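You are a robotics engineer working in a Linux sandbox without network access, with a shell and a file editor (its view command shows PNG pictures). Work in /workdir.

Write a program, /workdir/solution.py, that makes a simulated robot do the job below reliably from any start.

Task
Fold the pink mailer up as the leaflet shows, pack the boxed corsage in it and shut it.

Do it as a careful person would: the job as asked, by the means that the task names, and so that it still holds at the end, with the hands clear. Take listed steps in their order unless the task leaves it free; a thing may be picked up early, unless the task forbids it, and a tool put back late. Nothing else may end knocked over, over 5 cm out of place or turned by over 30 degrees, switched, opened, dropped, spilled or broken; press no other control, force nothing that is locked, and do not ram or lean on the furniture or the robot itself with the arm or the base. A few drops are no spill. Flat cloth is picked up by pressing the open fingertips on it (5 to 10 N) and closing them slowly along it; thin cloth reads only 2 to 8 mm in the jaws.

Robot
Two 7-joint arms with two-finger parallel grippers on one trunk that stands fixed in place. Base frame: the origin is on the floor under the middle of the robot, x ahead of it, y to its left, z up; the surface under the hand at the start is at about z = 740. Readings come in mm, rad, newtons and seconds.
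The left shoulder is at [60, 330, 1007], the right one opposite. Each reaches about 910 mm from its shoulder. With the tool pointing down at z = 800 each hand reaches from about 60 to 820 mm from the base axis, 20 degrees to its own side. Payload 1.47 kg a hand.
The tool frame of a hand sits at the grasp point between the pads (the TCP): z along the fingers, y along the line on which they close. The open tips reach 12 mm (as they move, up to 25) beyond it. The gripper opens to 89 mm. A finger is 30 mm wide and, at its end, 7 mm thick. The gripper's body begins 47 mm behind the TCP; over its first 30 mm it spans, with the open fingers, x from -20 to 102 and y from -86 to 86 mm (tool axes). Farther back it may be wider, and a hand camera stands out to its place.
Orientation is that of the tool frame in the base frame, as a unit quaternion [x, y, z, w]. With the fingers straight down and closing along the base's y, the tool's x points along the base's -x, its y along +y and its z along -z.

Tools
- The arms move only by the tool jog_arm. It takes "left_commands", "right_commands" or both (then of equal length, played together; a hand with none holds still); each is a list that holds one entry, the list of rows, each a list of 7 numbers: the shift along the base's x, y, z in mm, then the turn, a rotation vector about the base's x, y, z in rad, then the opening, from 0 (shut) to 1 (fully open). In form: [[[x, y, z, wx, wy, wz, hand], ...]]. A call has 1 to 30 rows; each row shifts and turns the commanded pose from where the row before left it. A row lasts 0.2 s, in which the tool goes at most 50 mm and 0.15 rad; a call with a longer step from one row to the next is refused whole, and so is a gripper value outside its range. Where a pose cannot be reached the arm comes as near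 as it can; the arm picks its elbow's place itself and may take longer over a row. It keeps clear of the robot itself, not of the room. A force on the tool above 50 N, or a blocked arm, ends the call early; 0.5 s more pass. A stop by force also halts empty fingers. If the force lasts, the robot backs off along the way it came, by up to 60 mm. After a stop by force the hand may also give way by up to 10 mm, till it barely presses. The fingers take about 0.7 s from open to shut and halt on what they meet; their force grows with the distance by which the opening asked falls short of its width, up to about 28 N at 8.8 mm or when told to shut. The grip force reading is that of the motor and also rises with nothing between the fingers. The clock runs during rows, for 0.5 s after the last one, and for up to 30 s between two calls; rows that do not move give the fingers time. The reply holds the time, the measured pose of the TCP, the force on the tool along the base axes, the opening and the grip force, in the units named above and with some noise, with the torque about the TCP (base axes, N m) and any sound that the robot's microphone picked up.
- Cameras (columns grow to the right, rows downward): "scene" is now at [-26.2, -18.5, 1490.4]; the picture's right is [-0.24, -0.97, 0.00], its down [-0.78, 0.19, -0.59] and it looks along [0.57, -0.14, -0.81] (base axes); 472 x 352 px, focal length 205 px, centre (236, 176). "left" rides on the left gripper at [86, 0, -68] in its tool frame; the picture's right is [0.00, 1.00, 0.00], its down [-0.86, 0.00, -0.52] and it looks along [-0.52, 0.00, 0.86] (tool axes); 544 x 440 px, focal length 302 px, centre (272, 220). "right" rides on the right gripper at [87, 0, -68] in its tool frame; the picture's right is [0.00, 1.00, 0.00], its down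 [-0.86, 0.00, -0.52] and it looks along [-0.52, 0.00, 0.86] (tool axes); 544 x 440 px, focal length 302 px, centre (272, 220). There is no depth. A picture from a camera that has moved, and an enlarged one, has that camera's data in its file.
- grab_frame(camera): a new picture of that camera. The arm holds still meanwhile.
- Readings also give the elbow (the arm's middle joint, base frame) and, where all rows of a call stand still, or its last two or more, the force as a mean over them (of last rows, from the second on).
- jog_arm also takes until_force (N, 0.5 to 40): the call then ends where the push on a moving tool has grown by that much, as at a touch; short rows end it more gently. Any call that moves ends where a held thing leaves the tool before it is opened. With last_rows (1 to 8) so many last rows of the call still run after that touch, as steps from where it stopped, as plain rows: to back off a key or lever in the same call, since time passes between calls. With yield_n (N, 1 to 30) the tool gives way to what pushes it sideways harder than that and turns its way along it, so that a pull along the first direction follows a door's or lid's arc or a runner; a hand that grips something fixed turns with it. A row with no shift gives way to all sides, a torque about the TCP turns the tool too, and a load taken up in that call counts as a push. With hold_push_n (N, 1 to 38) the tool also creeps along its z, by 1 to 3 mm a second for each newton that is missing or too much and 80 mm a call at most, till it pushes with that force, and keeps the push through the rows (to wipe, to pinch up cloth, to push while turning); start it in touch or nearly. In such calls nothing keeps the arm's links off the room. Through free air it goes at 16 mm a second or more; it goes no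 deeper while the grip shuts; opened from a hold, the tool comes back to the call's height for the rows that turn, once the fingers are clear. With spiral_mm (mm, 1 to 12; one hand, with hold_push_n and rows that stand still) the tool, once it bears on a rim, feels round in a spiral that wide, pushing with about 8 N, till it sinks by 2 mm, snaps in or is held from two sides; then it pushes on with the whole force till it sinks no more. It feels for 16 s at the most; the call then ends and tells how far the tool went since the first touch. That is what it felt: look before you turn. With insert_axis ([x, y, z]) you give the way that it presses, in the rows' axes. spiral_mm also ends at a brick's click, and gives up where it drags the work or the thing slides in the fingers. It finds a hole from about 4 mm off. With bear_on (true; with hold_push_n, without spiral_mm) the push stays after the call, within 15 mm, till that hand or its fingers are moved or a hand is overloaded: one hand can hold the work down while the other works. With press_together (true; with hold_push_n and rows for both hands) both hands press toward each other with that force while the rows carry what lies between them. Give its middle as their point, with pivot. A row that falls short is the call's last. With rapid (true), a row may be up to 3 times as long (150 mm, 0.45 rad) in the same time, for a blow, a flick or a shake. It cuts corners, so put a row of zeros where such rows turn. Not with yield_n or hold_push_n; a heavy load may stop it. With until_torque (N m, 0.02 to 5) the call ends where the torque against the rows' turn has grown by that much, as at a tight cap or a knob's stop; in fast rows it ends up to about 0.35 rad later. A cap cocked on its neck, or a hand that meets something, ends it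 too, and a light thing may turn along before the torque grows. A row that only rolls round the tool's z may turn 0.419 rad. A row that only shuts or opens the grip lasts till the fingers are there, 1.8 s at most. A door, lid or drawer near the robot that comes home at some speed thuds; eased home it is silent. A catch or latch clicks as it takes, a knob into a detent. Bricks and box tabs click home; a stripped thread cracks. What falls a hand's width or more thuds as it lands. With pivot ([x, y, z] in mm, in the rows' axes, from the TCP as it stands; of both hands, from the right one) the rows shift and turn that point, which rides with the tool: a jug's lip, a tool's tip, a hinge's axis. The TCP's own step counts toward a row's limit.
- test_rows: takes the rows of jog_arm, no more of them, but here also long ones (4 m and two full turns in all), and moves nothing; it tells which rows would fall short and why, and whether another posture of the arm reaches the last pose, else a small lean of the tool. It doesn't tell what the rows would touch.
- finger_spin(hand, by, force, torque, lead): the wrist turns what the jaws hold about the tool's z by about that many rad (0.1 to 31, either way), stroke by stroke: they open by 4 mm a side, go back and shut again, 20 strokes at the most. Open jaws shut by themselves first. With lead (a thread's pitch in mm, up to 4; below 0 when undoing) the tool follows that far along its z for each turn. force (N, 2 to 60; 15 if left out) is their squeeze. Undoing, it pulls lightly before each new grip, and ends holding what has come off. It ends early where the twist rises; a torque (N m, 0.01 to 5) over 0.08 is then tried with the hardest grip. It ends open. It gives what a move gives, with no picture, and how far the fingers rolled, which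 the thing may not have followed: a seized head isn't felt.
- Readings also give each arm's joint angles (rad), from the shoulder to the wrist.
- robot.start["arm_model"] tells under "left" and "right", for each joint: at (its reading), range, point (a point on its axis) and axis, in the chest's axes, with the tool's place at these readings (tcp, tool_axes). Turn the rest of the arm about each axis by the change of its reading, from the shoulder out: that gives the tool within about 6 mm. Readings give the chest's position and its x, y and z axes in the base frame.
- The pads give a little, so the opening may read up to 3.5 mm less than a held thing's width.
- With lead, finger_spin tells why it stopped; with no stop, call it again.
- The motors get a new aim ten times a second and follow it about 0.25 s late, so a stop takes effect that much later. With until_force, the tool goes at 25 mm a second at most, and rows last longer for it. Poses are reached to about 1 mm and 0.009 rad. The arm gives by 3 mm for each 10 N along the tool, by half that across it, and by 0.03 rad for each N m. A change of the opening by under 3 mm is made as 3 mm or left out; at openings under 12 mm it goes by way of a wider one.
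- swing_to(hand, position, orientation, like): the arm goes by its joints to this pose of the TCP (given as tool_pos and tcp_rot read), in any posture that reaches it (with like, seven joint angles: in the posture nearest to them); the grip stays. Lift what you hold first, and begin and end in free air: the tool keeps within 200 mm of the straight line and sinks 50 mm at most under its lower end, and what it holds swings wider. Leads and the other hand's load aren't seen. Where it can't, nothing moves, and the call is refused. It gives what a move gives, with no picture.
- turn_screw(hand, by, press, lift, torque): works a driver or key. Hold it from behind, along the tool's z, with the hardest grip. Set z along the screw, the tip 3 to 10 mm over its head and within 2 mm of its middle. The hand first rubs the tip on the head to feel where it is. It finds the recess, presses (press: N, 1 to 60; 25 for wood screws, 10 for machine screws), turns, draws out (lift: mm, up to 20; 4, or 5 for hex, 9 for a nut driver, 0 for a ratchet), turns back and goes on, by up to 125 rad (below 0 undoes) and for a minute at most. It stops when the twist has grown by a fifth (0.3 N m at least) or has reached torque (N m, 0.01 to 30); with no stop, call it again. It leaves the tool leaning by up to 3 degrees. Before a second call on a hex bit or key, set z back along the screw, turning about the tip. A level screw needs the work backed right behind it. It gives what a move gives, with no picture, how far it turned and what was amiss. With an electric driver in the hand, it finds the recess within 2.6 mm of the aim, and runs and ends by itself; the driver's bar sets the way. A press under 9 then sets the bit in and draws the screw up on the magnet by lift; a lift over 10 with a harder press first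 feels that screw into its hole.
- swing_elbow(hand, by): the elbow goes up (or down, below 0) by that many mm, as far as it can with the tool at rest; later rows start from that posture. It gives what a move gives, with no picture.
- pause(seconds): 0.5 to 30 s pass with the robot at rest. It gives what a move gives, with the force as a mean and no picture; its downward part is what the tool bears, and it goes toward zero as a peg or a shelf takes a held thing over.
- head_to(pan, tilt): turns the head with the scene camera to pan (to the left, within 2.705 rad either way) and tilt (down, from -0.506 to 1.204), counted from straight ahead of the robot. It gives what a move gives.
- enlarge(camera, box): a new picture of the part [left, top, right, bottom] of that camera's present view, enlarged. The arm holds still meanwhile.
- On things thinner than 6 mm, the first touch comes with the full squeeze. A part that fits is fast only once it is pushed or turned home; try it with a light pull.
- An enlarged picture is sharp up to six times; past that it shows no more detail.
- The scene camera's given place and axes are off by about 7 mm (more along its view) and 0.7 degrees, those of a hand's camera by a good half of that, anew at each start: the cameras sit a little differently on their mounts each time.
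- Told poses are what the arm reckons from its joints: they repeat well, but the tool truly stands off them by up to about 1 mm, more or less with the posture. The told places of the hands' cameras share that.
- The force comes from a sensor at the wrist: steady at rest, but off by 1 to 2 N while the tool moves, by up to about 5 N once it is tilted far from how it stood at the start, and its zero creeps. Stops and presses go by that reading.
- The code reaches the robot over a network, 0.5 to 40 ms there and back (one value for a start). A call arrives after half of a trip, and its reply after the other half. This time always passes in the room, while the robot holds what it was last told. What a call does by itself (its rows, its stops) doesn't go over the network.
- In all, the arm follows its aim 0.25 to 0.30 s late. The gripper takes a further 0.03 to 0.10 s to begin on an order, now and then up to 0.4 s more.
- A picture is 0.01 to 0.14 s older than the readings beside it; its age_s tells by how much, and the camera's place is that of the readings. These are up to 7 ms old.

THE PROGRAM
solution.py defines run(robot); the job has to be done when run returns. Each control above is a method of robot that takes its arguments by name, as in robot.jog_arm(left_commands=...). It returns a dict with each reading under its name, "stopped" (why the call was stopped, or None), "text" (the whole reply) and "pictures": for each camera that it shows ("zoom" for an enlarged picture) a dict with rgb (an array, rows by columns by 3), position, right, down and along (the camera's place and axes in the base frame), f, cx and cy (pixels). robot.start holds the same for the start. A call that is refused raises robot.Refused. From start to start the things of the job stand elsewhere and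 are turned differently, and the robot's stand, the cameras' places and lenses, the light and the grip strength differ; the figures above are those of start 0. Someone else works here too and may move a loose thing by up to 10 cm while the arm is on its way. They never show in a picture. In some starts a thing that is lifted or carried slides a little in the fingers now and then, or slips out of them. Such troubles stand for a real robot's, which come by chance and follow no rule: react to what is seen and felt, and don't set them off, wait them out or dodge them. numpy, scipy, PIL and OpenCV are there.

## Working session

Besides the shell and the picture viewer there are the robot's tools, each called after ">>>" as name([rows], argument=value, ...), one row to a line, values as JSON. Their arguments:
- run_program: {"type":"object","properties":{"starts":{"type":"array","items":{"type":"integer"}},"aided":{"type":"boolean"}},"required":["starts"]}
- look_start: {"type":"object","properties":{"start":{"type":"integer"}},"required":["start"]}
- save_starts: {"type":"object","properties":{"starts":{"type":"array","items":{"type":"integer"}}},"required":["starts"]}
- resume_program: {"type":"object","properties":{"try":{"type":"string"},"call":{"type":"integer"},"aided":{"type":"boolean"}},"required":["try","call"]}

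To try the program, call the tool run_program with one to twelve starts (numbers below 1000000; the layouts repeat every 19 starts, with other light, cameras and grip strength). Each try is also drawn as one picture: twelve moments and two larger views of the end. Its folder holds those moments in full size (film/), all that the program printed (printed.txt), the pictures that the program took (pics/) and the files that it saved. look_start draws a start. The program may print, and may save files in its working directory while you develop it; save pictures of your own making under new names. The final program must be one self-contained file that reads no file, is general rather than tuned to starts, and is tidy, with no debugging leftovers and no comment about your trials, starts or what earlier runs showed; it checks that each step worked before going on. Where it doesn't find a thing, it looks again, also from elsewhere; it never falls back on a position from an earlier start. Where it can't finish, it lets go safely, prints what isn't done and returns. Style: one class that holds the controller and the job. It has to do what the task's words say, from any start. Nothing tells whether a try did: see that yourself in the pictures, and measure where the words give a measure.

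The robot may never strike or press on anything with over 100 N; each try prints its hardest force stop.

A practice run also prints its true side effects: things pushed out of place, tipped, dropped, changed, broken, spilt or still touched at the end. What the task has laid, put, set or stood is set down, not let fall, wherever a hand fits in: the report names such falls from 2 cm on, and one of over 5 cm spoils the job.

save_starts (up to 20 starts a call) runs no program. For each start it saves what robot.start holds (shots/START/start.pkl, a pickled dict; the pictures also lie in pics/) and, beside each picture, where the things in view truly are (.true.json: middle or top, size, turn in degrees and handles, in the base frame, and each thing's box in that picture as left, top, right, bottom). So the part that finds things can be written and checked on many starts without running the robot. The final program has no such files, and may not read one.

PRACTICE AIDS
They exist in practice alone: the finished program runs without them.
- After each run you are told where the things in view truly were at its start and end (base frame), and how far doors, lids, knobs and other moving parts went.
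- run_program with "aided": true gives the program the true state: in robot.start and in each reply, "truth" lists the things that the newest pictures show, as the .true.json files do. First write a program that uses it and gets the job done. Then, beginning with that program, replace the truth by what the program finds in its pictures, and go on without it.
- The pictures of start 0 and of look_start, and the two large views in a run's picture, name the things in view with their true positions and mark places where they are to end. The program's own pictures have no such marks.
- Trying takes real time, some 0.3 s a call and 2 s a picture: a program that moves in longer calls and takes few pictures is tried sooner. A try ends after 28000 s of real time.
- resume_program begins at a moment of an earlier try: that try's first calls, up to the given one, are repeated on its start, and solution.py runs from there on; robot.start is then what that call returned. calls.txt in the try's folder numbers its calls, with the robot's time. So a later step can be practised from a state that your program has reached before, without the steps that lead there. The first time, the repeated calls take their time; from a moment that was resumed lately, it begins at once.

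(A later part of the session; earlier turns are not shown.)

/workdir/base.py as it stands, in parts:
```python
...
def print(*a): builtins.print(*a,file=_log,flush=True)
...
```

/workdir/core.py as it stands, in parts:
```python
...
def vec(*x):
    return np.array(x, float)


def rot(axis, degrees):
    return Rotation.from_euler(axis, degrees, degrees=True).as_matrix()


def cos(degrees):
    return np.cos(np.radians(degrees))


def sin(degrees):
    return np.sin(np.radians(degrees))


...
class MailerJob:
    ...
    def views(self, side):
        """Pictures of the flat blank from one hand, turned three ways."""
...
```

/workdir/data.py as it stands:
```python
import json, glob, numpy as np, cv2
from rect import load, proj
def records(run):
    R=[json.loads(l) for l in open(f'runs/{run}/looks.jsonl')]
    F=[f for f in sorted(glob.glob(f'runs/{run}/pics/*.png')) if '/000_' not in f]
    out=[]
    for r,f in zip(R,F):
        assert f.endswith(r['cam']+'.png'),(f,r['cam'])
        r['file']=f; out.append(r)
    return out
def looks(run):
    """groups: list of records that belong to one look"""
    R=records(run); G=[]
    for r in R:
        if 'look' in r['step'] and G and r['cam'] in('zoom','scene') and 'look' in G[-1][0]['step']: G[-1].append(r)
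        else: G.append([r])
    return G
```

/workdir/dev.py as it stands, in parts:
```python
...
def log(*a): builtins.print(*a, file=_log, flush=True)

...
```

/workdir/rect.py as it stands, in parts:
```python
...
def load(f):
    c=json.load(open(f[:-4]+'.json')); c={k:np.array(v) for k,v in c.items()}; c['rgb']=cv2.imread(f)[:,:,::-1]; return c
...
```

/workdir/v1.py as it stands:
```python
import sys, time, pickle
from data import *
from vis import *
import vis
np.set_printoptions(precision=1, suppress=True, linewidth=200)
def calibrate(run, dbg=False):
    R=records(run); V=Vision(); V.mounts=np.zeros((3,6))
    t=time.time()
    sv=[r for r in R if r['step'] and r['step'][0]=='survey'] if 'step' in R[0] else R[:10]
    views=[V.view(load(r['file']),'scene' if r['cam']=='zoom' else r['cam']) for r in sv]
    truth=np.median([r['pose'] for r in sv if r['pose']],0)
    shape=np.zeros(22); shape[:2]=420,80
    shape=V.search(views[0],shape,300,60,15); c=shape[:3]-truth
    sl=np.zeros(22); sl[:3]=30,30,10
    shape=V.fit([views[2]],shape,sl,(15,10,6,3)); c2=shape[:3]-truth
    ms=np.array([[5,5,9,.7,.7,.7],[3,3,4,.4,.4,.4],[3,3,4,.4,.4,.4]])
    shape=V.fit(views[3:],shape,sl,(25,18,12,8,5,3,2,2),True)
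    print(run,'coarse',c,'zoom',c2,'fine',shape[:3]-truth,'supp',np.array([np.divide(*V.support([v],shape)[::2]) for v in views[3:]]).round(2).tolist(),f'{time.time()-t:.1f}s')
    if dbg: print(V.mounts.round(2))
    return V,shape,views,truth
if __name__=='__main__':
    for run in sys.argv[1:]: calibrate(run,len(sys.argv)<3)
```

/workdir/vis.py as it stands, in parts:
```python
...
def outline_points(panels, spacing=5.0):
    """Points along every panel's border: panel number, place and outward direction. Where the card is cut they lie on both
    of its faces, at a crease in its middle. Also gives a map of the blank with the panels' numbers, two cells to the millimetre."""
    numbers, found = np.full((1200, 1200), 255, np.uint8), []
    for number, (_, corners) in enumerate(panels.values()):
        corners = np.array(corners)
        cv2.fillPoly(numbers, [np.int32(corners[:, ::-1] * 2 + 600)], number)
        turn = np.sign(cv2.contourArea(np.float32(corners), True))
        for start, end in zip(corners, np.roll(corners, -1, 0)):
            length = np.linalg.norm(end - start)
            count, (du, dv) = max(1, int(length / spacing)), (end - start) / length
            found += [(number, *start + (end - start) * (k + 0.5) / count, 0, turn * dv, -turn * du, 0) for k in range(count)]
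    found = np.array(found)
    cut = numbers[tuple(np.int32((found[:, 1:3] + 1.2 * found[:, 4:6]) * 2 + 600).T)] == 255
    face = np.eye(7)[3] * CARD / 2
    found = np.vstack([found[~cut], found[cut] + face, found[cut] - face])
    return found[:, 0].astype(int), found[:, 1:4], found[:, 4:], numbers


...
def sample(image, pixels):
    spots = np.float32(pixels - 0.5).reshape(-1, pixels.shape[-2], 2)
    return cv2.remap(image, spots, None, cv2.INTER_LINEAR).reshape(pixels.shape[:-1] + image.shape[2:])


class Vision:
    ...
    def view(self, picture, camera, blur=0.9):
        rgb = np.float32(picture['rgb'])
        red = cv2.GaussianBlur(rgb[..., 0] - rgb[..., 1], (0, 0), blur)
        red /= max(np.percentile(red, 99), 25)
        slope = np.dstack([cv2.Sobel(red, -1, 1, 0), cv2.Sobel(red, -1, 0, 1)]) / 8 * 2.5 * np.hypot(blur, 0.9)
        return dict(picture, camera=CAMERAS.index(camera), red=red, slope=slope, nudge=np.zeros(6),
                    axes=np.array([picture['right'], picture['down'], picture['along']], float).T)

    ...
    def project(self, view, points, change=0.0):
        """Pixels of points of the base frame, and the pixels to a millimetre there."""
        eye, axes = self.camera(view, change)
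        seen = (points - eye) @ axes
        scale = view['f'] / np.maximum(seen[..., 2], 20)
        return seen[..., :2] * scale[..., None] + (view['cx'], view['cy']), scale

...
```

View /workdir/pics/z.png

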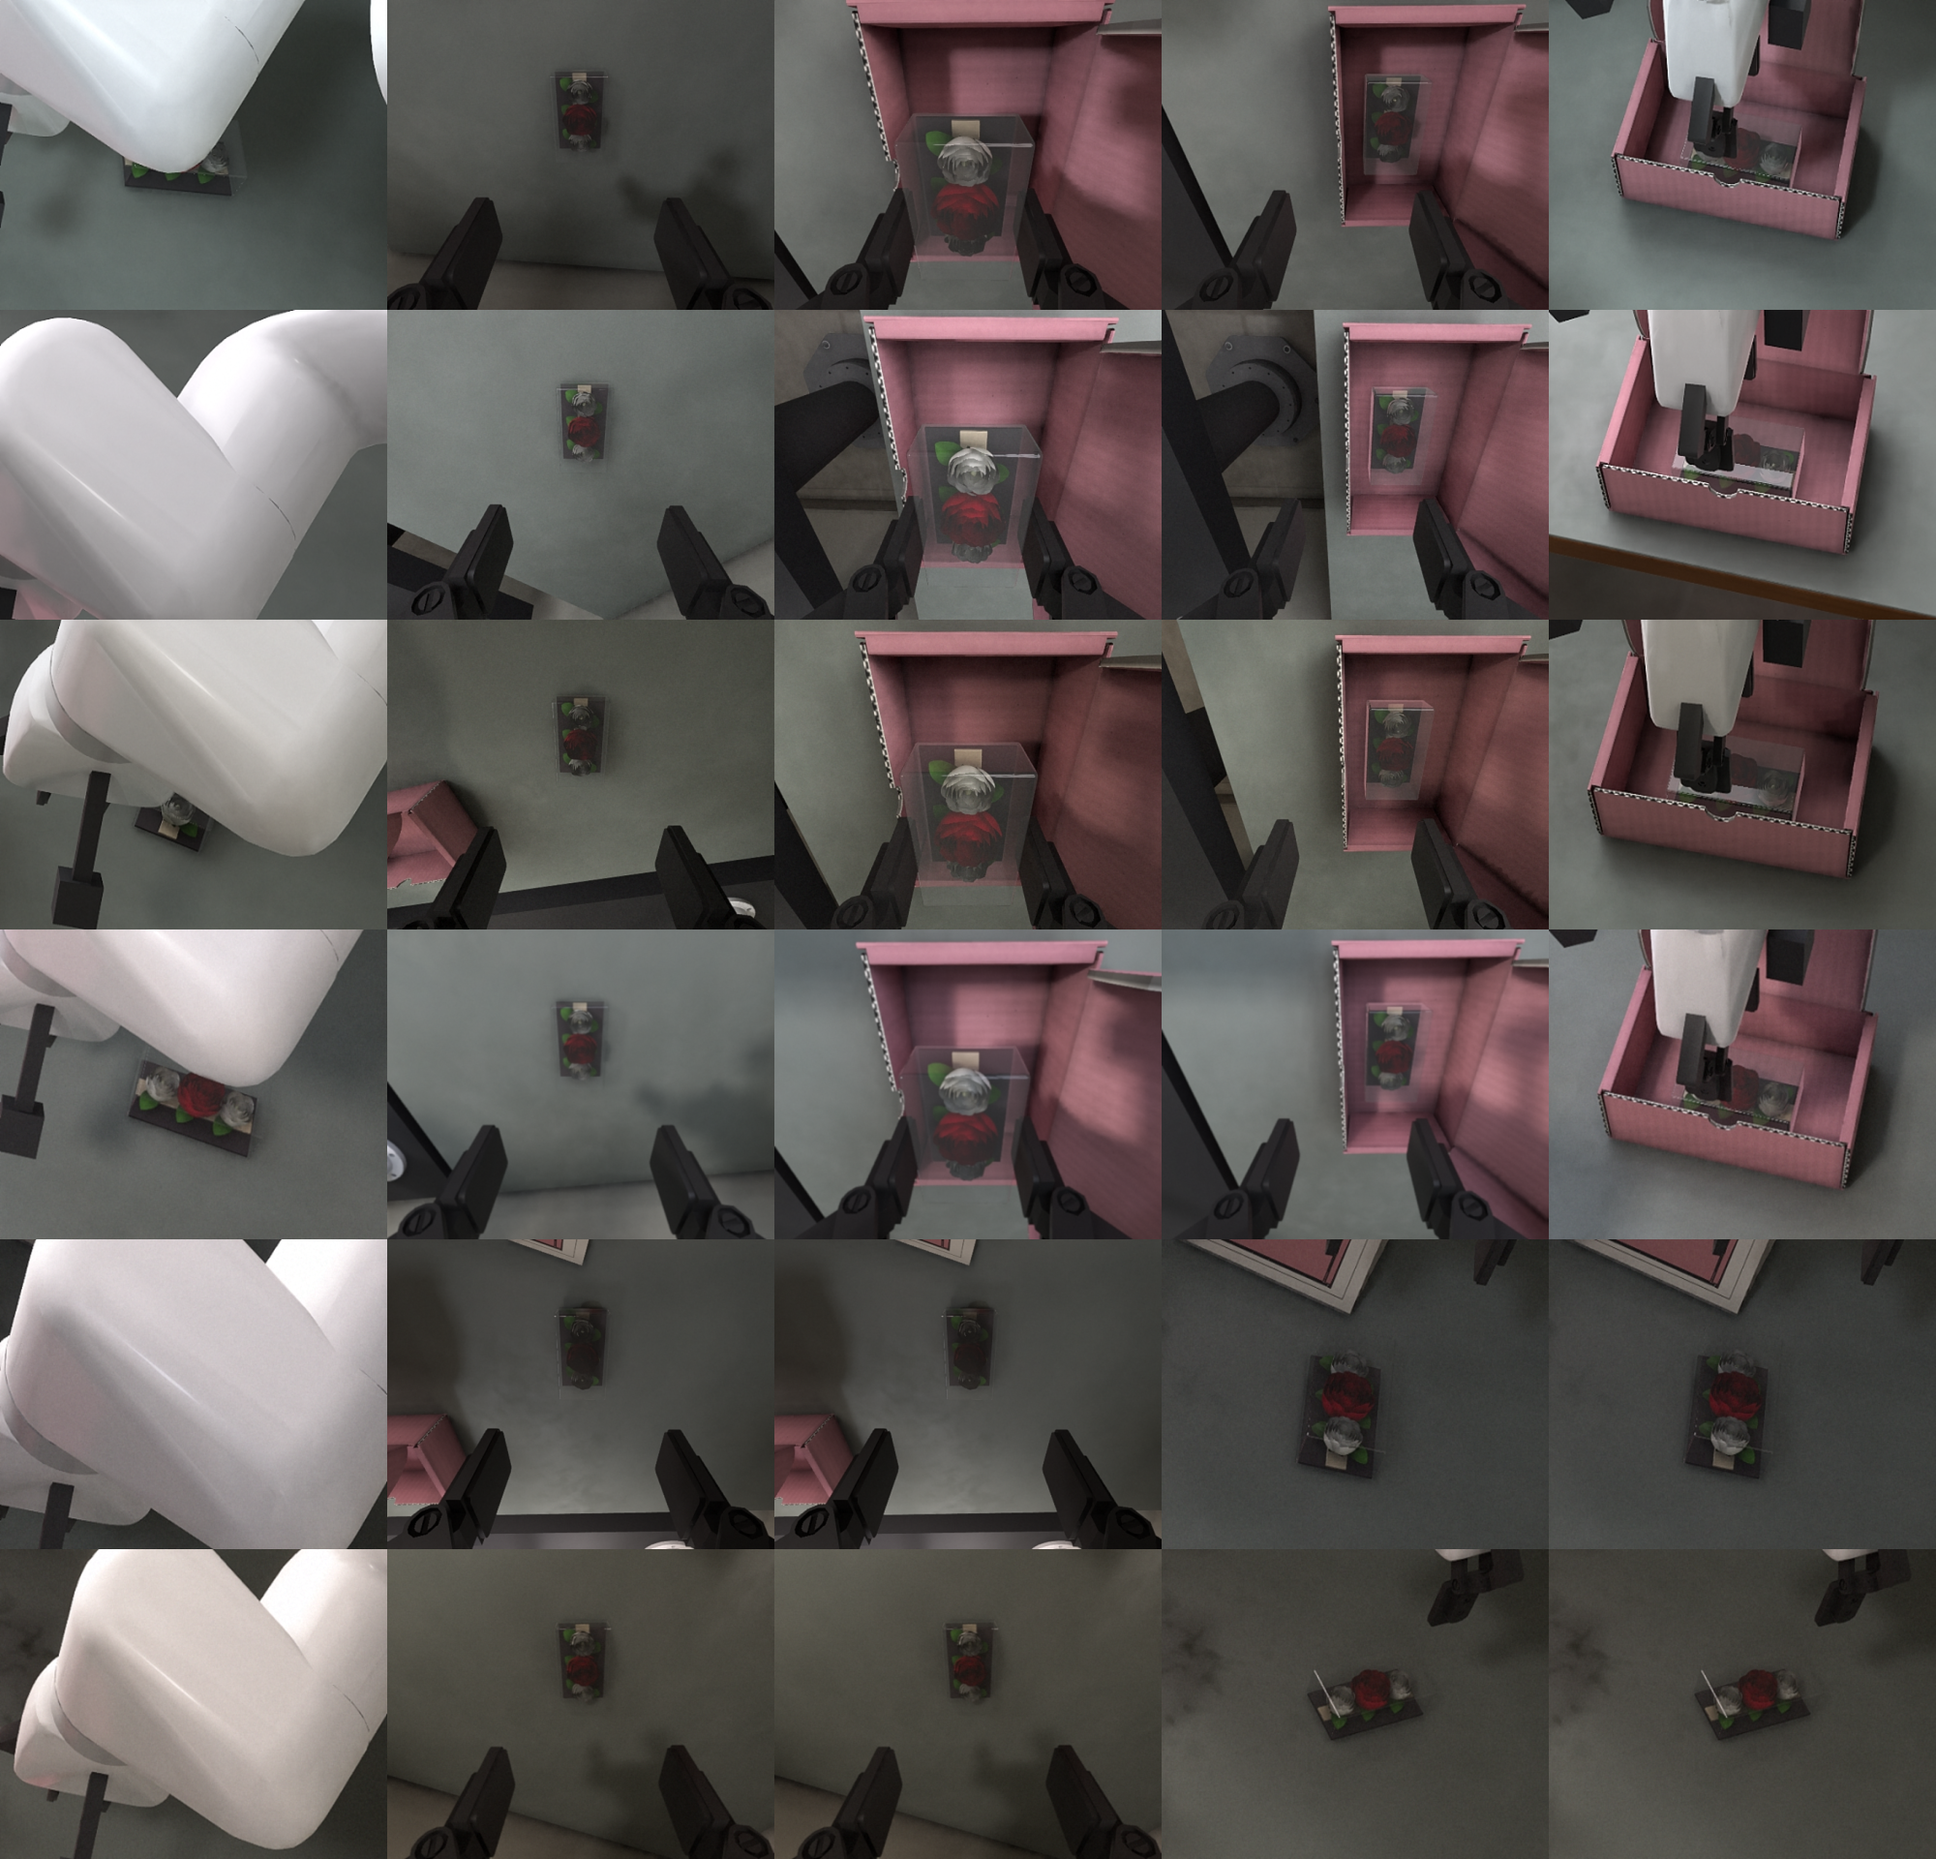

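```bash
cd /workdir && cat > v7.py <<'E'
from v1 import *
import io,contextlib
D=[]
for run in ('081_start10','081_start14','081_start24','081_start37','080_start11','080_start17','080_start0','079_start7'):
    with contextlib.redirect_stdout(io.StringIO()): V=calibrate(run)[0]
    for r in records(run):
        if r['corsage']: D.append((run,V.mounts.copy(),r))
pickle.dump(D,open('cors.pkl','wb')); print(len(D))
E
python3 v7.py && cat > v8.py <<'E'
from v1 import *
D=pickle.load(open('cors.pkl','rb')); V=Vision(); ims=[]
for run,M,r in D:
    if 'find_corsage' in r['step'] and r['cam']=='right' or run=='080_start17' and 'find_corsage' in r['step'] and r['cam']=='zoom' and r['n']>320 and 0:
        V.mounts=M; v=V.view(load(r['file']),'scene' if r['cam']=='zoom' else r['cam']); c=r['corsage']
        g=np.mgrid[-65:65:.4,-45:45:.4,:1].transpose(1,2,3,0)[:,:,0]
        P=g@rot('z',c['yaw']).T+c['centre']+vec(0,0,-17+5)
        im=sample(np.ascontiguousarray(v['rgb'][:,:,::-1]),V.project(v,P)[0]); im=np.clip(im*(130/np.percentile(im,90)),0,255).astype(np.uint8)
        cv2.rectangle(im,(45,45),(180,280),(255,255,0),1)
        for k in range(-60,61,20): cv2.circle(im,(3,int((k+65)*2.5)),2,(0,255,255),-1)
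        ims.append(im)
ims=ims[:24]; ims+=[ims[0]*0]*(-len(ims)%8)
cv2.imwrite('pics/z.png',np.vstack([np.hstack(ims[k:k+8]) for k in range(0,len(ims),8)]))
E
python3 v8.py
```

```text
1038
```

View /workdir/pics/z.png

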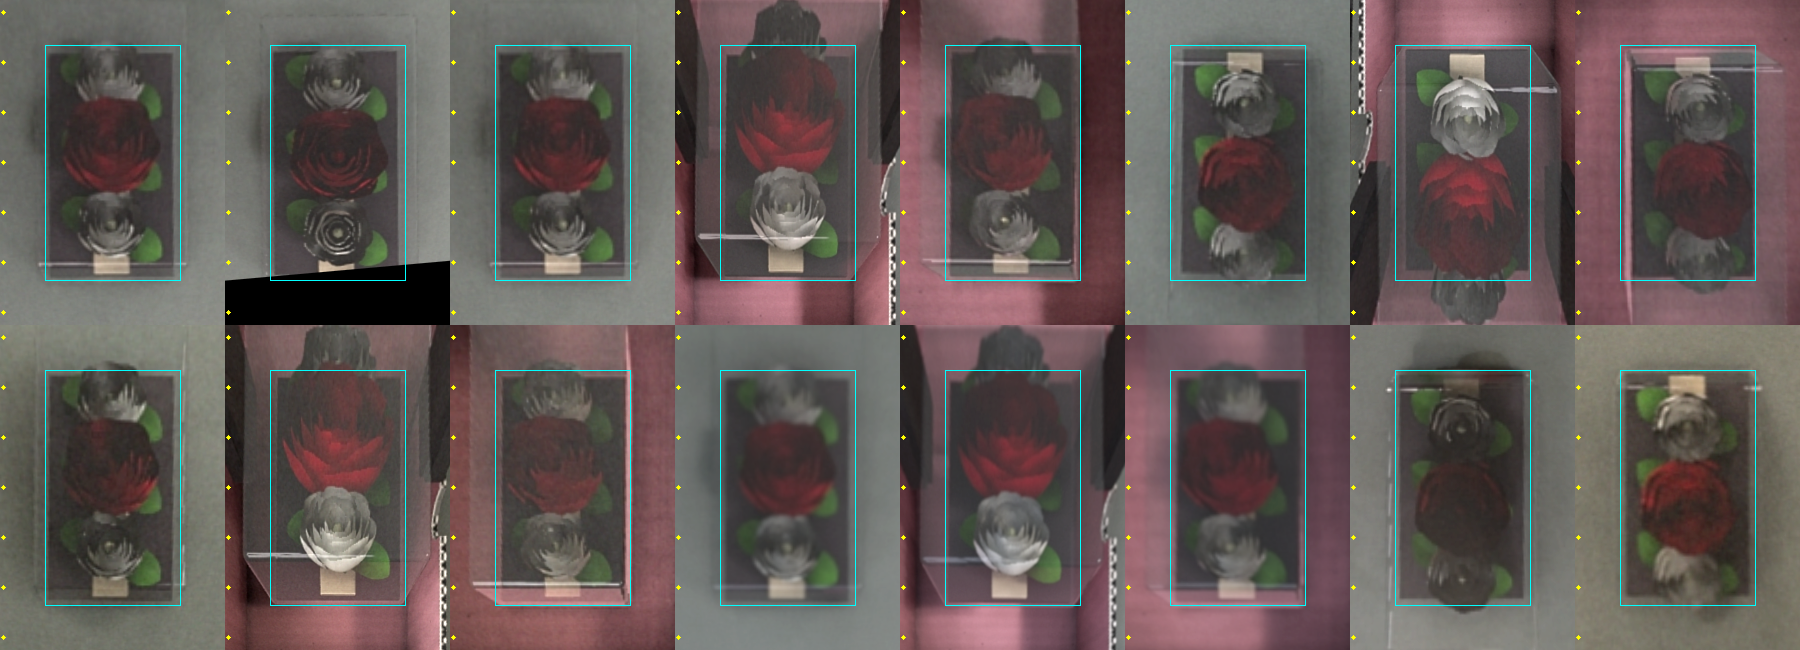

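```bash
cd /workdir && cat > cor.py <<'E'
from vis import *

ROSE = np.array([(0, 0, 20)] + [(12 * cos(angle), 12 * sin(angle), 15) for angle in range(0, 360, 60)])
LEAVES = np.array([(end * a, end * b, 6) for a, b in ((33.5, 15.5), (5.5, 17), (-23, 16)) for end in (1, -1)])
BLOOMS = np.array([(end * a, b, z) for a, b, z in ((29, 0, 14), (39, 17, 4), (39, -17, 4)) for end in (1, -1)])
PAD = np.array([(a, side * 24, 0, side) for a in range(-40, 41, 10) for side in (1, -1)]
               + [(end * 44, b, end, 0) for b in (-20, -13, 13, 20) for end in (1, -1)])


class Cor(Vision):
    def corsage_fits(self, view, places, angles, blur):
        """How well the red rose, the leaves, the pale flowers and the rim of the dark pad fit at each angle and place."""
        scale = np.median(self.project(view, places)[1])
        red, green, blue = np.moveaxis(np.log(cv2.GaussianBlur(np.float32(view['rgb']), (0, 0), max(blur * scale, 0.7)) + 10), 2, 0)
        image = np.dstack([red - green, 2 * green - red - blue, red])
        image[..., :2] -= np.clip(np.median(image[..., :2], (0, 1)), -0.1, 0.1)
        rims = [np.column_stack([PAD[:, :2] + out * (1.2 * blur + 0.7) * PAD[:, 2:], np.full(len(PAD), 4)]) for out in (1, -1)]
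        fits = []
        for angle in angles:
            rose, leaves, blooms, outside, inside = [sample(image, self.project(view, places[:, None] + part @ rot('z', angle).T)[0])
                                                     for part in (ROSE, LEAVES, BLOOMS, *rims)]
            fits.append([np.clip((rose[..., 0] - np.median(blooms[..., 0], 1)[:, None]) / 0.35, -1, 1).mean(1),
                         np.tanh(leaves[..., 1] / 0.3).mean(1) - np.tanh(blooms[..., 1] / 0.3).mean(1).clip(0),
                         np.tanh((outside - inside)[..., 2] / 0.3).mean(1)])
        return np.array(fits)

    def spot_corsage(self, view, place, span):
        places = place + np.mgrid[-span:span + 1:5, -span:span + 1:5, :1].reshape(3, -1).T
        rgb = sample(cv2.GaussianBlur(np.float32(view['rgb']), (0, 0), 2), self.project(view, places[:, None] + ROSE[0])[0])[:, 0]
        places = places[rgb[:, 0] > 1.15 * rgb[:, 1]]
        if not len(places): return None
        angles = np.arange(-200, -20, 10)
        for blur, size, turn in ((3, 1.5, 3), (1.5, 0.5, 1), (1, 0, 0)):
            fits = self.corsage_fits(view, places, angles, blur)
            best = np.unravel_index(fits.sum(1).argmax(), (len(angles), len(places)))
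            angle, place, fit = angles[best[0]], places[best[1]], fits[best[0], :, best[1]]
            places, angles = place + size * np.mgrid[-4:5, -4:5, :1].reshape(3, -1).T, angle + turn * np.arange(-4, 5)
        return place, angle, fit
E
cat > v9.py <<'E'
from v1 import *
from cor import *
np.set_printoptions(precision=2)
D=pickle.load(open('cors.pkl','rb')); V=Cor()
for run,M,r in D:
    if 'find_corsage' in r['step'] and r['cam']!='scene':
        V.mounts=M; v=V.view(load(r['file']),'scene' if r['cam']=='zoom' else r['cam']); c=r['corsage']; P=vec(*c['centre'])-(0,0,17)
        held='set_down' in r['step']
        t=time.time(); o=V.spot_corsage(v,vec(520,-50,740) if not held else P+(7,7,0),40 if held else 350)
        print(run,r['n'],r['cam'],r['step'][-3:],o and ((o[0]-P).round(1),(o[1]-c['yaw']+90)%180-90,o[2],o[2].sum().round(2)),f'{time.time()-t:.1f}')
E
python3 v9.py | sed 's/np.float64//g;s/array//g;s/np.float32//g;s/, dtype=float32//;s/find_corsage/f/'
```

```text
081_start10 310 zoom ['pack', 'f'] (([-19.5, -11.5,   0. ]), (-41.0), ([0.14, 0.19, 0.14]), (0.47)) 0.0
081_start10 313 right ['pick', 'f', 'picture'] (([0.5, 1.5, 0. ]), (0.0), ([0.86, 0.54, 0.68]), (2.07)) 0.1
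081_start10 314 zoom ['pack', 'pick', 'f'] (([0., 1., 0.]), (0.0), ([0.97, 0.28, 0.37]), (1.62)) 0.0
081_start10 317 right ['pack', 'f', 'picture'] (([ 1.5, -4.5,  0. ]), (1.0), ([0.62, 0.6 , 0.54]), (1.75)) 0.1
081_start10 318 zoom ['pack', 'f'] (([-0.5,  2. ,  0. ]), (2.0), ([0.96, 0.29, 0.37]), (1.63)) 0.0
081_start10 320 right ['pick', 'f', 'picture'] (([0.5, 1. , 0. ]), (0.0), ([0.82, 0.6 , 0.68]), (2.11)) 0.1
081_start10 321 zoom ['pack', 'pick', 'f'] (([-0.5,  2. ,  0. ]), (1.0), ([0.97, 0.3 , 0.37]), (1.64)) 0.0
081_start10 324 right ['set_down', 'f', 'picture'] (([1.5, 2.5, 0. ]), (1.0), ([0.85, 0.36, 0.46]), (1.67)) 0.1
081_start10 325 zoom ['pack', 'set_down', 'f'] (([0. , 0.5, 0. ]), (0.0), ([0.23, 0.18, 0.67]), (1.08)) 0.0
081_start10 329 right ['pack', 'f', 'picture'] (([ 1.5,  0.5, -3. ]), (0.0), ([0.75, 0.29, 0.69]), (1.73)) 0.2
081_start10 330 zoom ['pack', 'f'] (([ 7. ,  1.5, -3. ]), (-3.0), ([0.61, 0.13, 0.55]), (1.29)) 0.1
081_start14 311 zoom ['pack', 'f'] (([-167.,  113.,    0.]), (17.0), ([ 0.39, -0.04,  0.14]), (0.49)) 0.0
081_start14 314 right ['pick', 'f', 'picture'] (([ 2. , -1.5,  0. ]), (-1.0), ([0.78, 0.64, 0.69]), (2.1)) 0.1
081_start14 315 zoom ['pack', 'pick', 'f'] (([ 3., -6.,  0.]), (-9.0), ([0.95, 0.38, 0.28]), (1.62)) 0.0
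081_start14 318 right ['set_down', 'f', 'picture'] (([2.5, 1. , 0. ]), (2.0), ([0.8 , 0.44, 0.56]), (1.8)) 0.1
081_start14 319 zoom ['pack', 'set_down', 'f'] (([0.5, 0.5, 0. ]), (1.0), ([0.22, 0.21, 0.59]), (1.02)) 0.0
081_start14 323 right ['pack', 'f', 'picture'] (([ 2., -2., -3.]), (0.0), ([0.75, 0.41, 0.82]), (1.98)) 0.2
081_start14 324 zoom ['pack', 'f'] (([-36., -73.,  -3.]), (12.0), ([ 1.  , -0.19,  0.26]), (1.07)) 0.1
081_start24 322 zoom ['pack', 'f'] None 0.0
081_start24 325 right ['pick', 'f', 'picture'] (([ 0.5, -0.5,  0. ]), (-1.0), ([0.7 , 0.63, 0.68]), (2.01)) 0.1
081_start24 326 zoom ['pack', 'pick', 'f'] (([ 1. , -0.5,  0. ]), (-2.0), ([0.85, 0.67, 0.6 ]), (2.12)) 0.0
081_start24 329 right ['set_down', 'f', 'picture'] (([1., 1., 0.]), (2.0), ([0.74, 0.42, 0.33]), (1.49)) 0.1
081_start24 330 zoom ['pack', 'set_down', 'f'] (([ 52. , -20.5,   0. ]), (-90.0), ([ 0.83, -0.15,  0.2 ]), (0.88)) 0.0
081_start24 334 right ['pack', 'f', 'picture'] (([ 1.5, -7. , -3. ]), (0.0), ([0.57, 0.32, 0.76]), (1.65)) 0.3
081_start24 335 zoom ['pack', 'f'] (([-38.5, -72. ,  -3. ]), (13.0), ([ 0.99, -0.17,  0.2 ]), (1.02)) 0.1
081_start37 312 zoom ['pack', 'f'] (([ 1. , -1.5,  0. ]), (-4.0), ([0.96, 0.3 , 0.46]), (1.72)) 0.0
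081_start37 315 right ['pick', 'f', 'picture'] (([0.5, 1. , 0. ]), (-1.0), ([0.88, 0.64, 0.69]), (2.21)) 0.1
081_start37 316 zoom ['pack', 'pick', 'f'] (([ 0.5, -1.5,  0. ]), (-3.0), ([0.99, 0.27, 0.39]), (1.65)) 0.0
081_start37 319 right ['set_down', 'f', 'picture'] (([ 1., -1.,  0.]), (-1.0), ([0.75, 0.27, 0.44]), (1.46)) 0.1
081_start37 320 zoom ['pack', 'set_down', 'f'] (([0., 4., 0.]), (2.0), ([0.25, 0.18, 0.68]), (1.1)) 0.0
081_start37 324 right ['pack', 'f', 'picture'] (([ 1. ,  0.5, -3. ]), (-1.0), ([0.84, 0.46, 0.69]), (1.99)) 0.3
081_start37 325 zoom ['pack', 'f'] (([ 7.5,  1. , -3. ]), (-5.0), ([0.58, 0.19, 0.47]), (1.24)) 0.1
080_start11 299 zoom ['pack', 'f'] None 0.0
080_start11 302 right ['pack', 'f', 'picture'] (([1. , 0.5, 0. ]), (0.0), ([0.24, 0.65, 0.61]), (1.51)) 0.1
080_start11 303 zoom ['pack', 'f'] (([3.5, 0. , 0. ]), (-6.0), ([0.92, 0.65, 0.35]), (1.92)) 0.0
080_start17 315 zoom ['pack', 'f'] (([-113.5,  124.5,    0. ]), (-36.0), ([0.12, 0.05, 0.22]), (0.39)) 0.0
080_start17 318 right ['pack', 'f', 'picture'] (([-1.,  1.,  0.]), (0.0), ([0.86, 0.66, 0.69]), (2.2)) 0.1
080_start17 319 zoom ['pack', 'f'] (([2., 0., 0.]), (-4.0), ([0.98, 0.31, 0.25]), (1.54)) 0.0
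```

```bash
cd /workdir && cat > v10.py <<'E'
from v1 import *
from cor import *
np.set_printoptions(precision=2)
D=pickle.load(open('cors.pkl','rb')); V=Cor(); out=[]
for run,M,r in D[int(sys.argv[1])::2]:
    if 'set_down' in r['step'] or r['cam']=='scene': continue
    V.mounts=M; v=V.view(load(r['file']),'scene' if r['cam']=='zoom' else r['cam']); c=r['corsage']; P=vec(*c['centre'])-(0,0,17)
    o=V.spot_corsage(v,vec(520,-50,740),350)
    if o: out.append((r['cam'],np.linalg.norm((o[0]-P)[:2]),abs((o[1]-c['yaw']+90)%180-90),*o[2],r['file']))
pickle.dump(out,open(f'o{sys.argv[1]}.pkl','wb'))
E
python3 v10.py 0 & python3 v10.py 1; wait; python3 - <<'E'
import pickle,numpy as np
np.set_printoptions(precision=2,suppress=True)
o=pickle.load(open('o0.pkl','rb'))+pickle.load(open('o1.pkl','rb'))
A=np.array([x[1:6] for x in o]); s=A[:,2:].sum(1); bad=(A[:,0]>15)|(A[:,1]>15)
print(len(A),bad.sum())
for k in np.argsort(-s*bad)[:14]: print(o[k][0],A[k],s[k].round(2),o[k][-1])
print(np.percentile(s[~bad],[1,5,10,25,50]))
m=(s>1.3)&(A[:,2:].min(1)>.15); print(m.sum(),(m&bad).sum(),np.percentile(A[m,0],[50,90,99]),np.percentile(A[m,1],[50,90,99]))
E
```

```text
718 540
left [ 3.91 46.    1.    0.33  0.3 ] 1.62 runs/079_start7/pics/048_left.png
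right [14.32 76.    0.99  0.31  0.25] 1.55 runs/080_start0/pics/089_right.png
left [13.46 85.    1.    0.22  0.33] 1.55 runs/081_start14/pics/050_left.png
left [12.02 89.    1.   -0.03  0.56] 1.53 runs/081_start14/pics/100_left.png
left [ 3.   55.    0.98  0.25  0.29] 1.52 runs/080_start11/pics/050_left.png
left [22.9 87.   1.   0.3  0.2] 1.5 runs/080_start0/pics/052_left.png
right [12.75 79.    0.99  0.23  0.28] 1.5 runs/081_start24/pics/100_right.png
right [17.5  75.    0.85  0.35  0.29] 1.49 runs/080_start11/pics/077_right.png
right [14.42 57.    1.    0.27  0.2 ] 1.47 runs/080_start11/pics/021_right.png
right [10.51 84.    1.    0.35  0.12] 1.46 runs/079_start7/pics/025_right.png
right [18.01 72.    0.84  0.38  0.25] 1.46 runs/080_start11/pics/023_right.png
right [18.51 64.    1.    0.22  0.24] 1.46 runs/081_start24/pics/025_right.png
right [17.03 84.    0.98  0.25  0.24] 1.46 runs/080_start0/pics/020_right.png
right [15.63 76.    0.99  0.2   0.27] 1.46 runs/081_start24/pics/092_right.png
[1.11 1.18 1.23 1.37 1.55]
149 24 [ 2.69 14.19 21.5 ] [ 1.   67.2  86.04]
```

```bash
cd /workdir && python3 - <<'E'
import pickle,numpy as np
np.set_printoptions(precision=2,suppress=True)
o=pickle.load(open('o0.pkl','rb'))+pickle.load(open('o1.pkl','rb'))
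A=np.array([x[1:6] for x in o]); s=A[:,2:].sum(1); bad=(A[:,0]>30)
for k in np.argsort(-s*bad)[:8]: print(o[k][0],A[k],s[k].round(2),o[k][-1])
g=A[:,3]>.15
print()
for k in np.argsort(-s*bad*g)[:8]: print(o[k][0],A[k],s[k].round(2),o[k][-1])
E
python3 - <<'E'
import pickle,json,glob,numpy as np
E=[322,228,265,228,272,222,215,178,185,215,190,222,280,220,332,222,272,290,178]
for k in range(19):
    T={}
    for f in glob.glob(f'/workdir/shots/{k}/pics/*.true.json'):
        d=json.load(open(f)); d=d if isinstance(d,list) else d.get('things',d)
        for t in d: T[t['name']]=t
    c=T['boxed corsage']; x=E[k]+132; y=np.interp(x,(385,467),(185,20))
    print(k,T['pink mailer']['centre'],'goal',x,round(y),'cors',c['centre'],c['yaw'],'rel',c['centre'][0]-x,round(c['centre'][1]-y),[ (n,t.get('centre')) for n,t in T.items() if 'mailer' not in n and 'cors' not in n])
E
```

```text
zoom [474.36   6.     0.77   0.22   0.19] 1.18 runs/080_start0/pics/069_zoom.png
zoom [392.09  51.     1.    -0.16   0.32] 1.17 runs/081_start14/pics/315_zoom.png
left [337.82  30.     0.8    0.13   0.23] 1.16 runs/080_start17/pics/253_left.png
zoom [226.24  29.     0.97  -0.31   0.49] 1.14 runs/080_start0/pics/132_zoom.png
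zoom [239.35  76.     0.99  -0.17   0.3 ] 1.12 runs/081_start24/pics/327_zoom.png
zoom [392.48  50.     1.    -0.2    0.31] 1.11 runs/081_start14/pics/301_zoom.png
zoom [268.25  84.     0.99  -0.19   0.31] 1.11 runs/081_start37/pics/265_zoom.png
right [278.31  44.     0.82  -0.06   0.34] 1.1 runs/080_start11/pics/104_right.png

zoom [474.36   6.     0.77   0.22   0.19] 1.18 runs/080_start0/pics/069_zoom.png
left [435.24  87.     0.57   0.16   0.09] 0.82 runs/081_start37/pics/249_left.png
right [454.64  43.     0.26   0.19   0.35] 0.8 runs/081_start10/pics/067_right.png
left [531.9   12.     0.17   0.16   0.43] 0.76 runs/081_start10/pics/015_left.png
right [429.06  48.     0.11   0.38   0.24] 0.74 runs/081_start24/pics/064_right.png
right [374.27  24.     0.35   0.2    0.16] 0.7 runs/081_start14/pics/067_right.png
zoom [209.36  40.     0.98   0.01   0.06] 1.05 runs/079_start7/pics/044_zoom.png
zoom [140.47  71.     0.87   0.04   0.14] 1.05 runs/079_start7/pics/049_zoom.png
0 [456.0, -21.0, 741.0] goal 454 46 cors [683.0, -283.0, 757.0] 43.0 rel 229.0 -329 []
1 [421.0, 32.0, 741.0] goal 360 185 cors [538.0, -266.0, 757.0] 90.0 rel 178.0 -451 []
2 [451.0, 28.0, 741.0] goal 397 161 cors [577.0, -295.0, 757.0] 108.0 rel 180.0 -456 []
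3 [344.0, 89.0, 741.0] goal 360 185 cors [502.0, -124.0, 757.0] 157.0 rel 142.0 -309 []
4 [467.0, 86.0, 741.0] goal 404 147 cors [622.0, -156.0, 757.0] -15.0 rel 218.0 -303 []
5 [426.0, 211.0, 741.0] goal 354 185 cors [498.0, -137.0, 757.0] -13.0 rel 144.0 -322 []
6 [358.0, -1.0, 741.0] goal 347 185 cors [480.0, -274.0, 757.0] 47.0 rel 133.0 -459 []
7 [315.0, 138.0, 741.0] goal 310 185 cors [470.0, -75.0, 757.0] -123.0 rel 160.0 -260 []
8 [320.0, 156.0, 741.0] goal 317 185 cors [490.0, -100.0, 757.0] -52.0 rel 173.0 -285 []
9 [390.0, 40.0, 741.0] goal 347 185 cors [541.0, -298.0, 757.0] -149.0 rel 194.0 -483 []
10 [292.0, 52.0, 741.0] goal 322 185 cors [477.0, -224.0, 757.0] 97.0 rel 155.0 -409 []
11 [393.0, 168.0, 741.0] goal 354 185 cors [565.0, -144.0, 757.0] 178.0 rel 211.0 -329 []
12 [428.0, 40.0, 741.0] goal 412 131 cors [613.0, -209.0, 757.0] 120.0 rel 201.0 -340 []
13 [405.0, 44.0, 741.0] goal 352 185 cors [503.0, -268.0, 757.0] -170.0 rel 151.0 -453 []
14 [440.0, -24.0, 741.0] goal 464 26 cors [650.0, -208.0, 757.0] -139.0 rel 186.0 -234 []
15 [362.0, 100.0, 741.0] goal 354 185 cors [578.0, -127.0, 757.0] -17.0 rel 224.0 -312 []
16 [471.0, 84.0, 741.0] goal 404 147 cors [611.0, -300.0, 757.0] -19.0 rel 207.0 -447 []
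17 [473.0, 172.0, 741.0] goal 422 111 cors [587.0, -150.0, 757.0] -60.0 rel 165.0 -261 []
18 [345.0, 194.0, 741.0] goal 310 185 cors [436.0, -190.0, 757.0] 82.0 rel 126.0 -375 []
```

```bash
cd /workdir && cat > v11.py <<'E'
from v1 import *
import io,contextlib
E=[322,228,265,228,272,222,215,178,185,215,190,222,280,220,332,222,272,290,178]
def edge(V,view,y,xmax):
    xs=np.arange(100,xmax)
    red,green,blue=np.moveaxis(np.log(np.float32(view['rgb'])+10),2,0)
    out=[]
    for slope in np.linspace(-.1,.1,21):
        x,v=np.meshgrid(xs,np.arange(-180,181,10))
        grey=sample(2*blue-red,V.project(view,np.dstack([x+slope*v,y+v,0*x+V.table]))[0])
        prof=np.median(grey[:,6:]-grey[:,:-6],0)
        out.append((prof.max(),xs[prof.argmax()+3],slope,np.sort(prof[np.abs(np.arange(len(prof))-prof.argmax())>12])[-1]))
    return np.round(max(out),2)
for run in ('081_start10','081_start14','081_start24','081_start37','080_start11','080_start17','080_start0','079_start7'):
    with contextlib.redirect_stdout(io.StringIO()): V,shape,views,_=calibrate(run)
    g=[g for g in looks(run) if g[0]['step'][:1]==['drag']][-1]
    v=V.view(load(g[1]['file']),'scene')
    print(run,E[int(run[9:])%19],edge(V,views[1],shape[1],shape[0]-60),edge(V,views[2],shape[1],shape[0]-60),edge(V,v,g[1]['pose'][1],g[1]['pose'][0]-60))
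E
python3 v11.py
```

```text
081_start10 190 [  1.9 181.    0.    0. ] [  2.3 186.    0.    0.1] [  2.6 183.    0.    0.1]
081_start14 332 [  1.9 331.    0.    0. ] [  2.3 326.    0.    0. ] [  2.9 331.    0.    0.2]
081_start24 222 [  2.5 230.    0.    0. ] [  2.8 229.    0.    0. ] [  2.6 231.    0.    0. ]
081_start37 178 [  1.3 180.    0.    0. ] [  2.2 182.    0.    0. ] [  2.2 182.    0.    0.1]
080_start11 222 [  1.7 229.    0.    0.1] [  2.1 231.    0.    0. ] [  2.1 231.    0.    0. ]
080_start17 290 [  1.4 278.    0.    0. ] [  2.2 269.    0.    0. ] [  2.2 280.    0.    0.3]
080_start0 322 [  1.8 328.    0.    0.1] [  2.4 331.    0.    0. ] [  2.4 329.    0.    0. ]
079_start7 178 [  2.5 181.    0.    0. ] [  2.7 181.    0.    0. ] [  0.  103.    0.1   0. ]
```

```bash
cd /workdir && cat > v12.py <<'E'
from v1 import *
import io,contextlib
E=[322,228,265,228,272,222,215,178,185,215,190,222,280,220,332,222,272,290,178]
for run in ('081_start10','081_start14','081_start24','080_start17','080_start0'):
    with contextlib.redirect_stdout(io.StringIO()): V,shape,views,_=calibrate(run)
    e=round((E[int(run[9:])%19]-30)/50)*50+30; view=views[2]
    x,v=np.meshgrid(np.arange(e-24,e+13,2),np.arange(-180,181,10))
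    P=np.median(sample(np.float32(view['rgb']),V.project(view,np.dstack([x,shape[1]+v,0*x+V.table]))[0]),0)
    print(run,e,view['f']); print(P.T.round().astype(int))
E
python3 v12.py
```

```text
081_start10 180 509.7
[[ 64  64  64  64  64  65  60  43  46  48  51  29  30  31  30  80 132 127 165]
 [ 66  66  66  66  67  67  59  39  41  41  47  23  21  21  22  77 140 135 136]
 [ 68  69  68  68  69  68  59  37  38  38  44  18  15  16  15  75 136 135 141]]
081_start14 330 556.5
[[ 59  58  60  60  57  48  51  51  52  51  99 182 185 214 208 220 222 222 223]
 [ 52  52  52  52  45  30  31  31  31  30  74 143 147 158 153 161 163 162 163]
 [ 47  47  48  48  37  18  17  17  17  16  71 147 154 169 163 172 174 174 174]]
081_start24 230 576.7
[[ 52  54  54  53  53  54  46  32  35  37  26  59 125 118 118 119 119 120 119]
 [ 48  48  48  49  48  48  39  22  24  25  15  55 129 123 124 124 125 125 125]
 [ 41  41  41  42  41  42  31  14  15  16   7  49 124 118 118 118 119 118 118]]
080_start17 280 513.0
[[ 65  52  51  53  53  49  67 118 124 121 121 120 120 120 119 119 119 118 117]
 [ 55  38  33  33  32  30  56 114 124 122 121 120 120 119 119 119 120 118 118]
 [ 47  28  20  19  20  17  46 104 114 111 111 110 110 110 109 109 109 109 108]]
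080_start0 330 564.7
[[ 59  57  55  59  61  63  63  53  54  54  57  59  63  98 137 165 160 159 161]
 [ 56  54  54  55  59  60  57  33  34  32  34  34  45  92 119 124 118 118 119]
 [ 51  50  49  50  54  55  49  19  17  15  17  17  30  83 116 130 126 127 127]]
```

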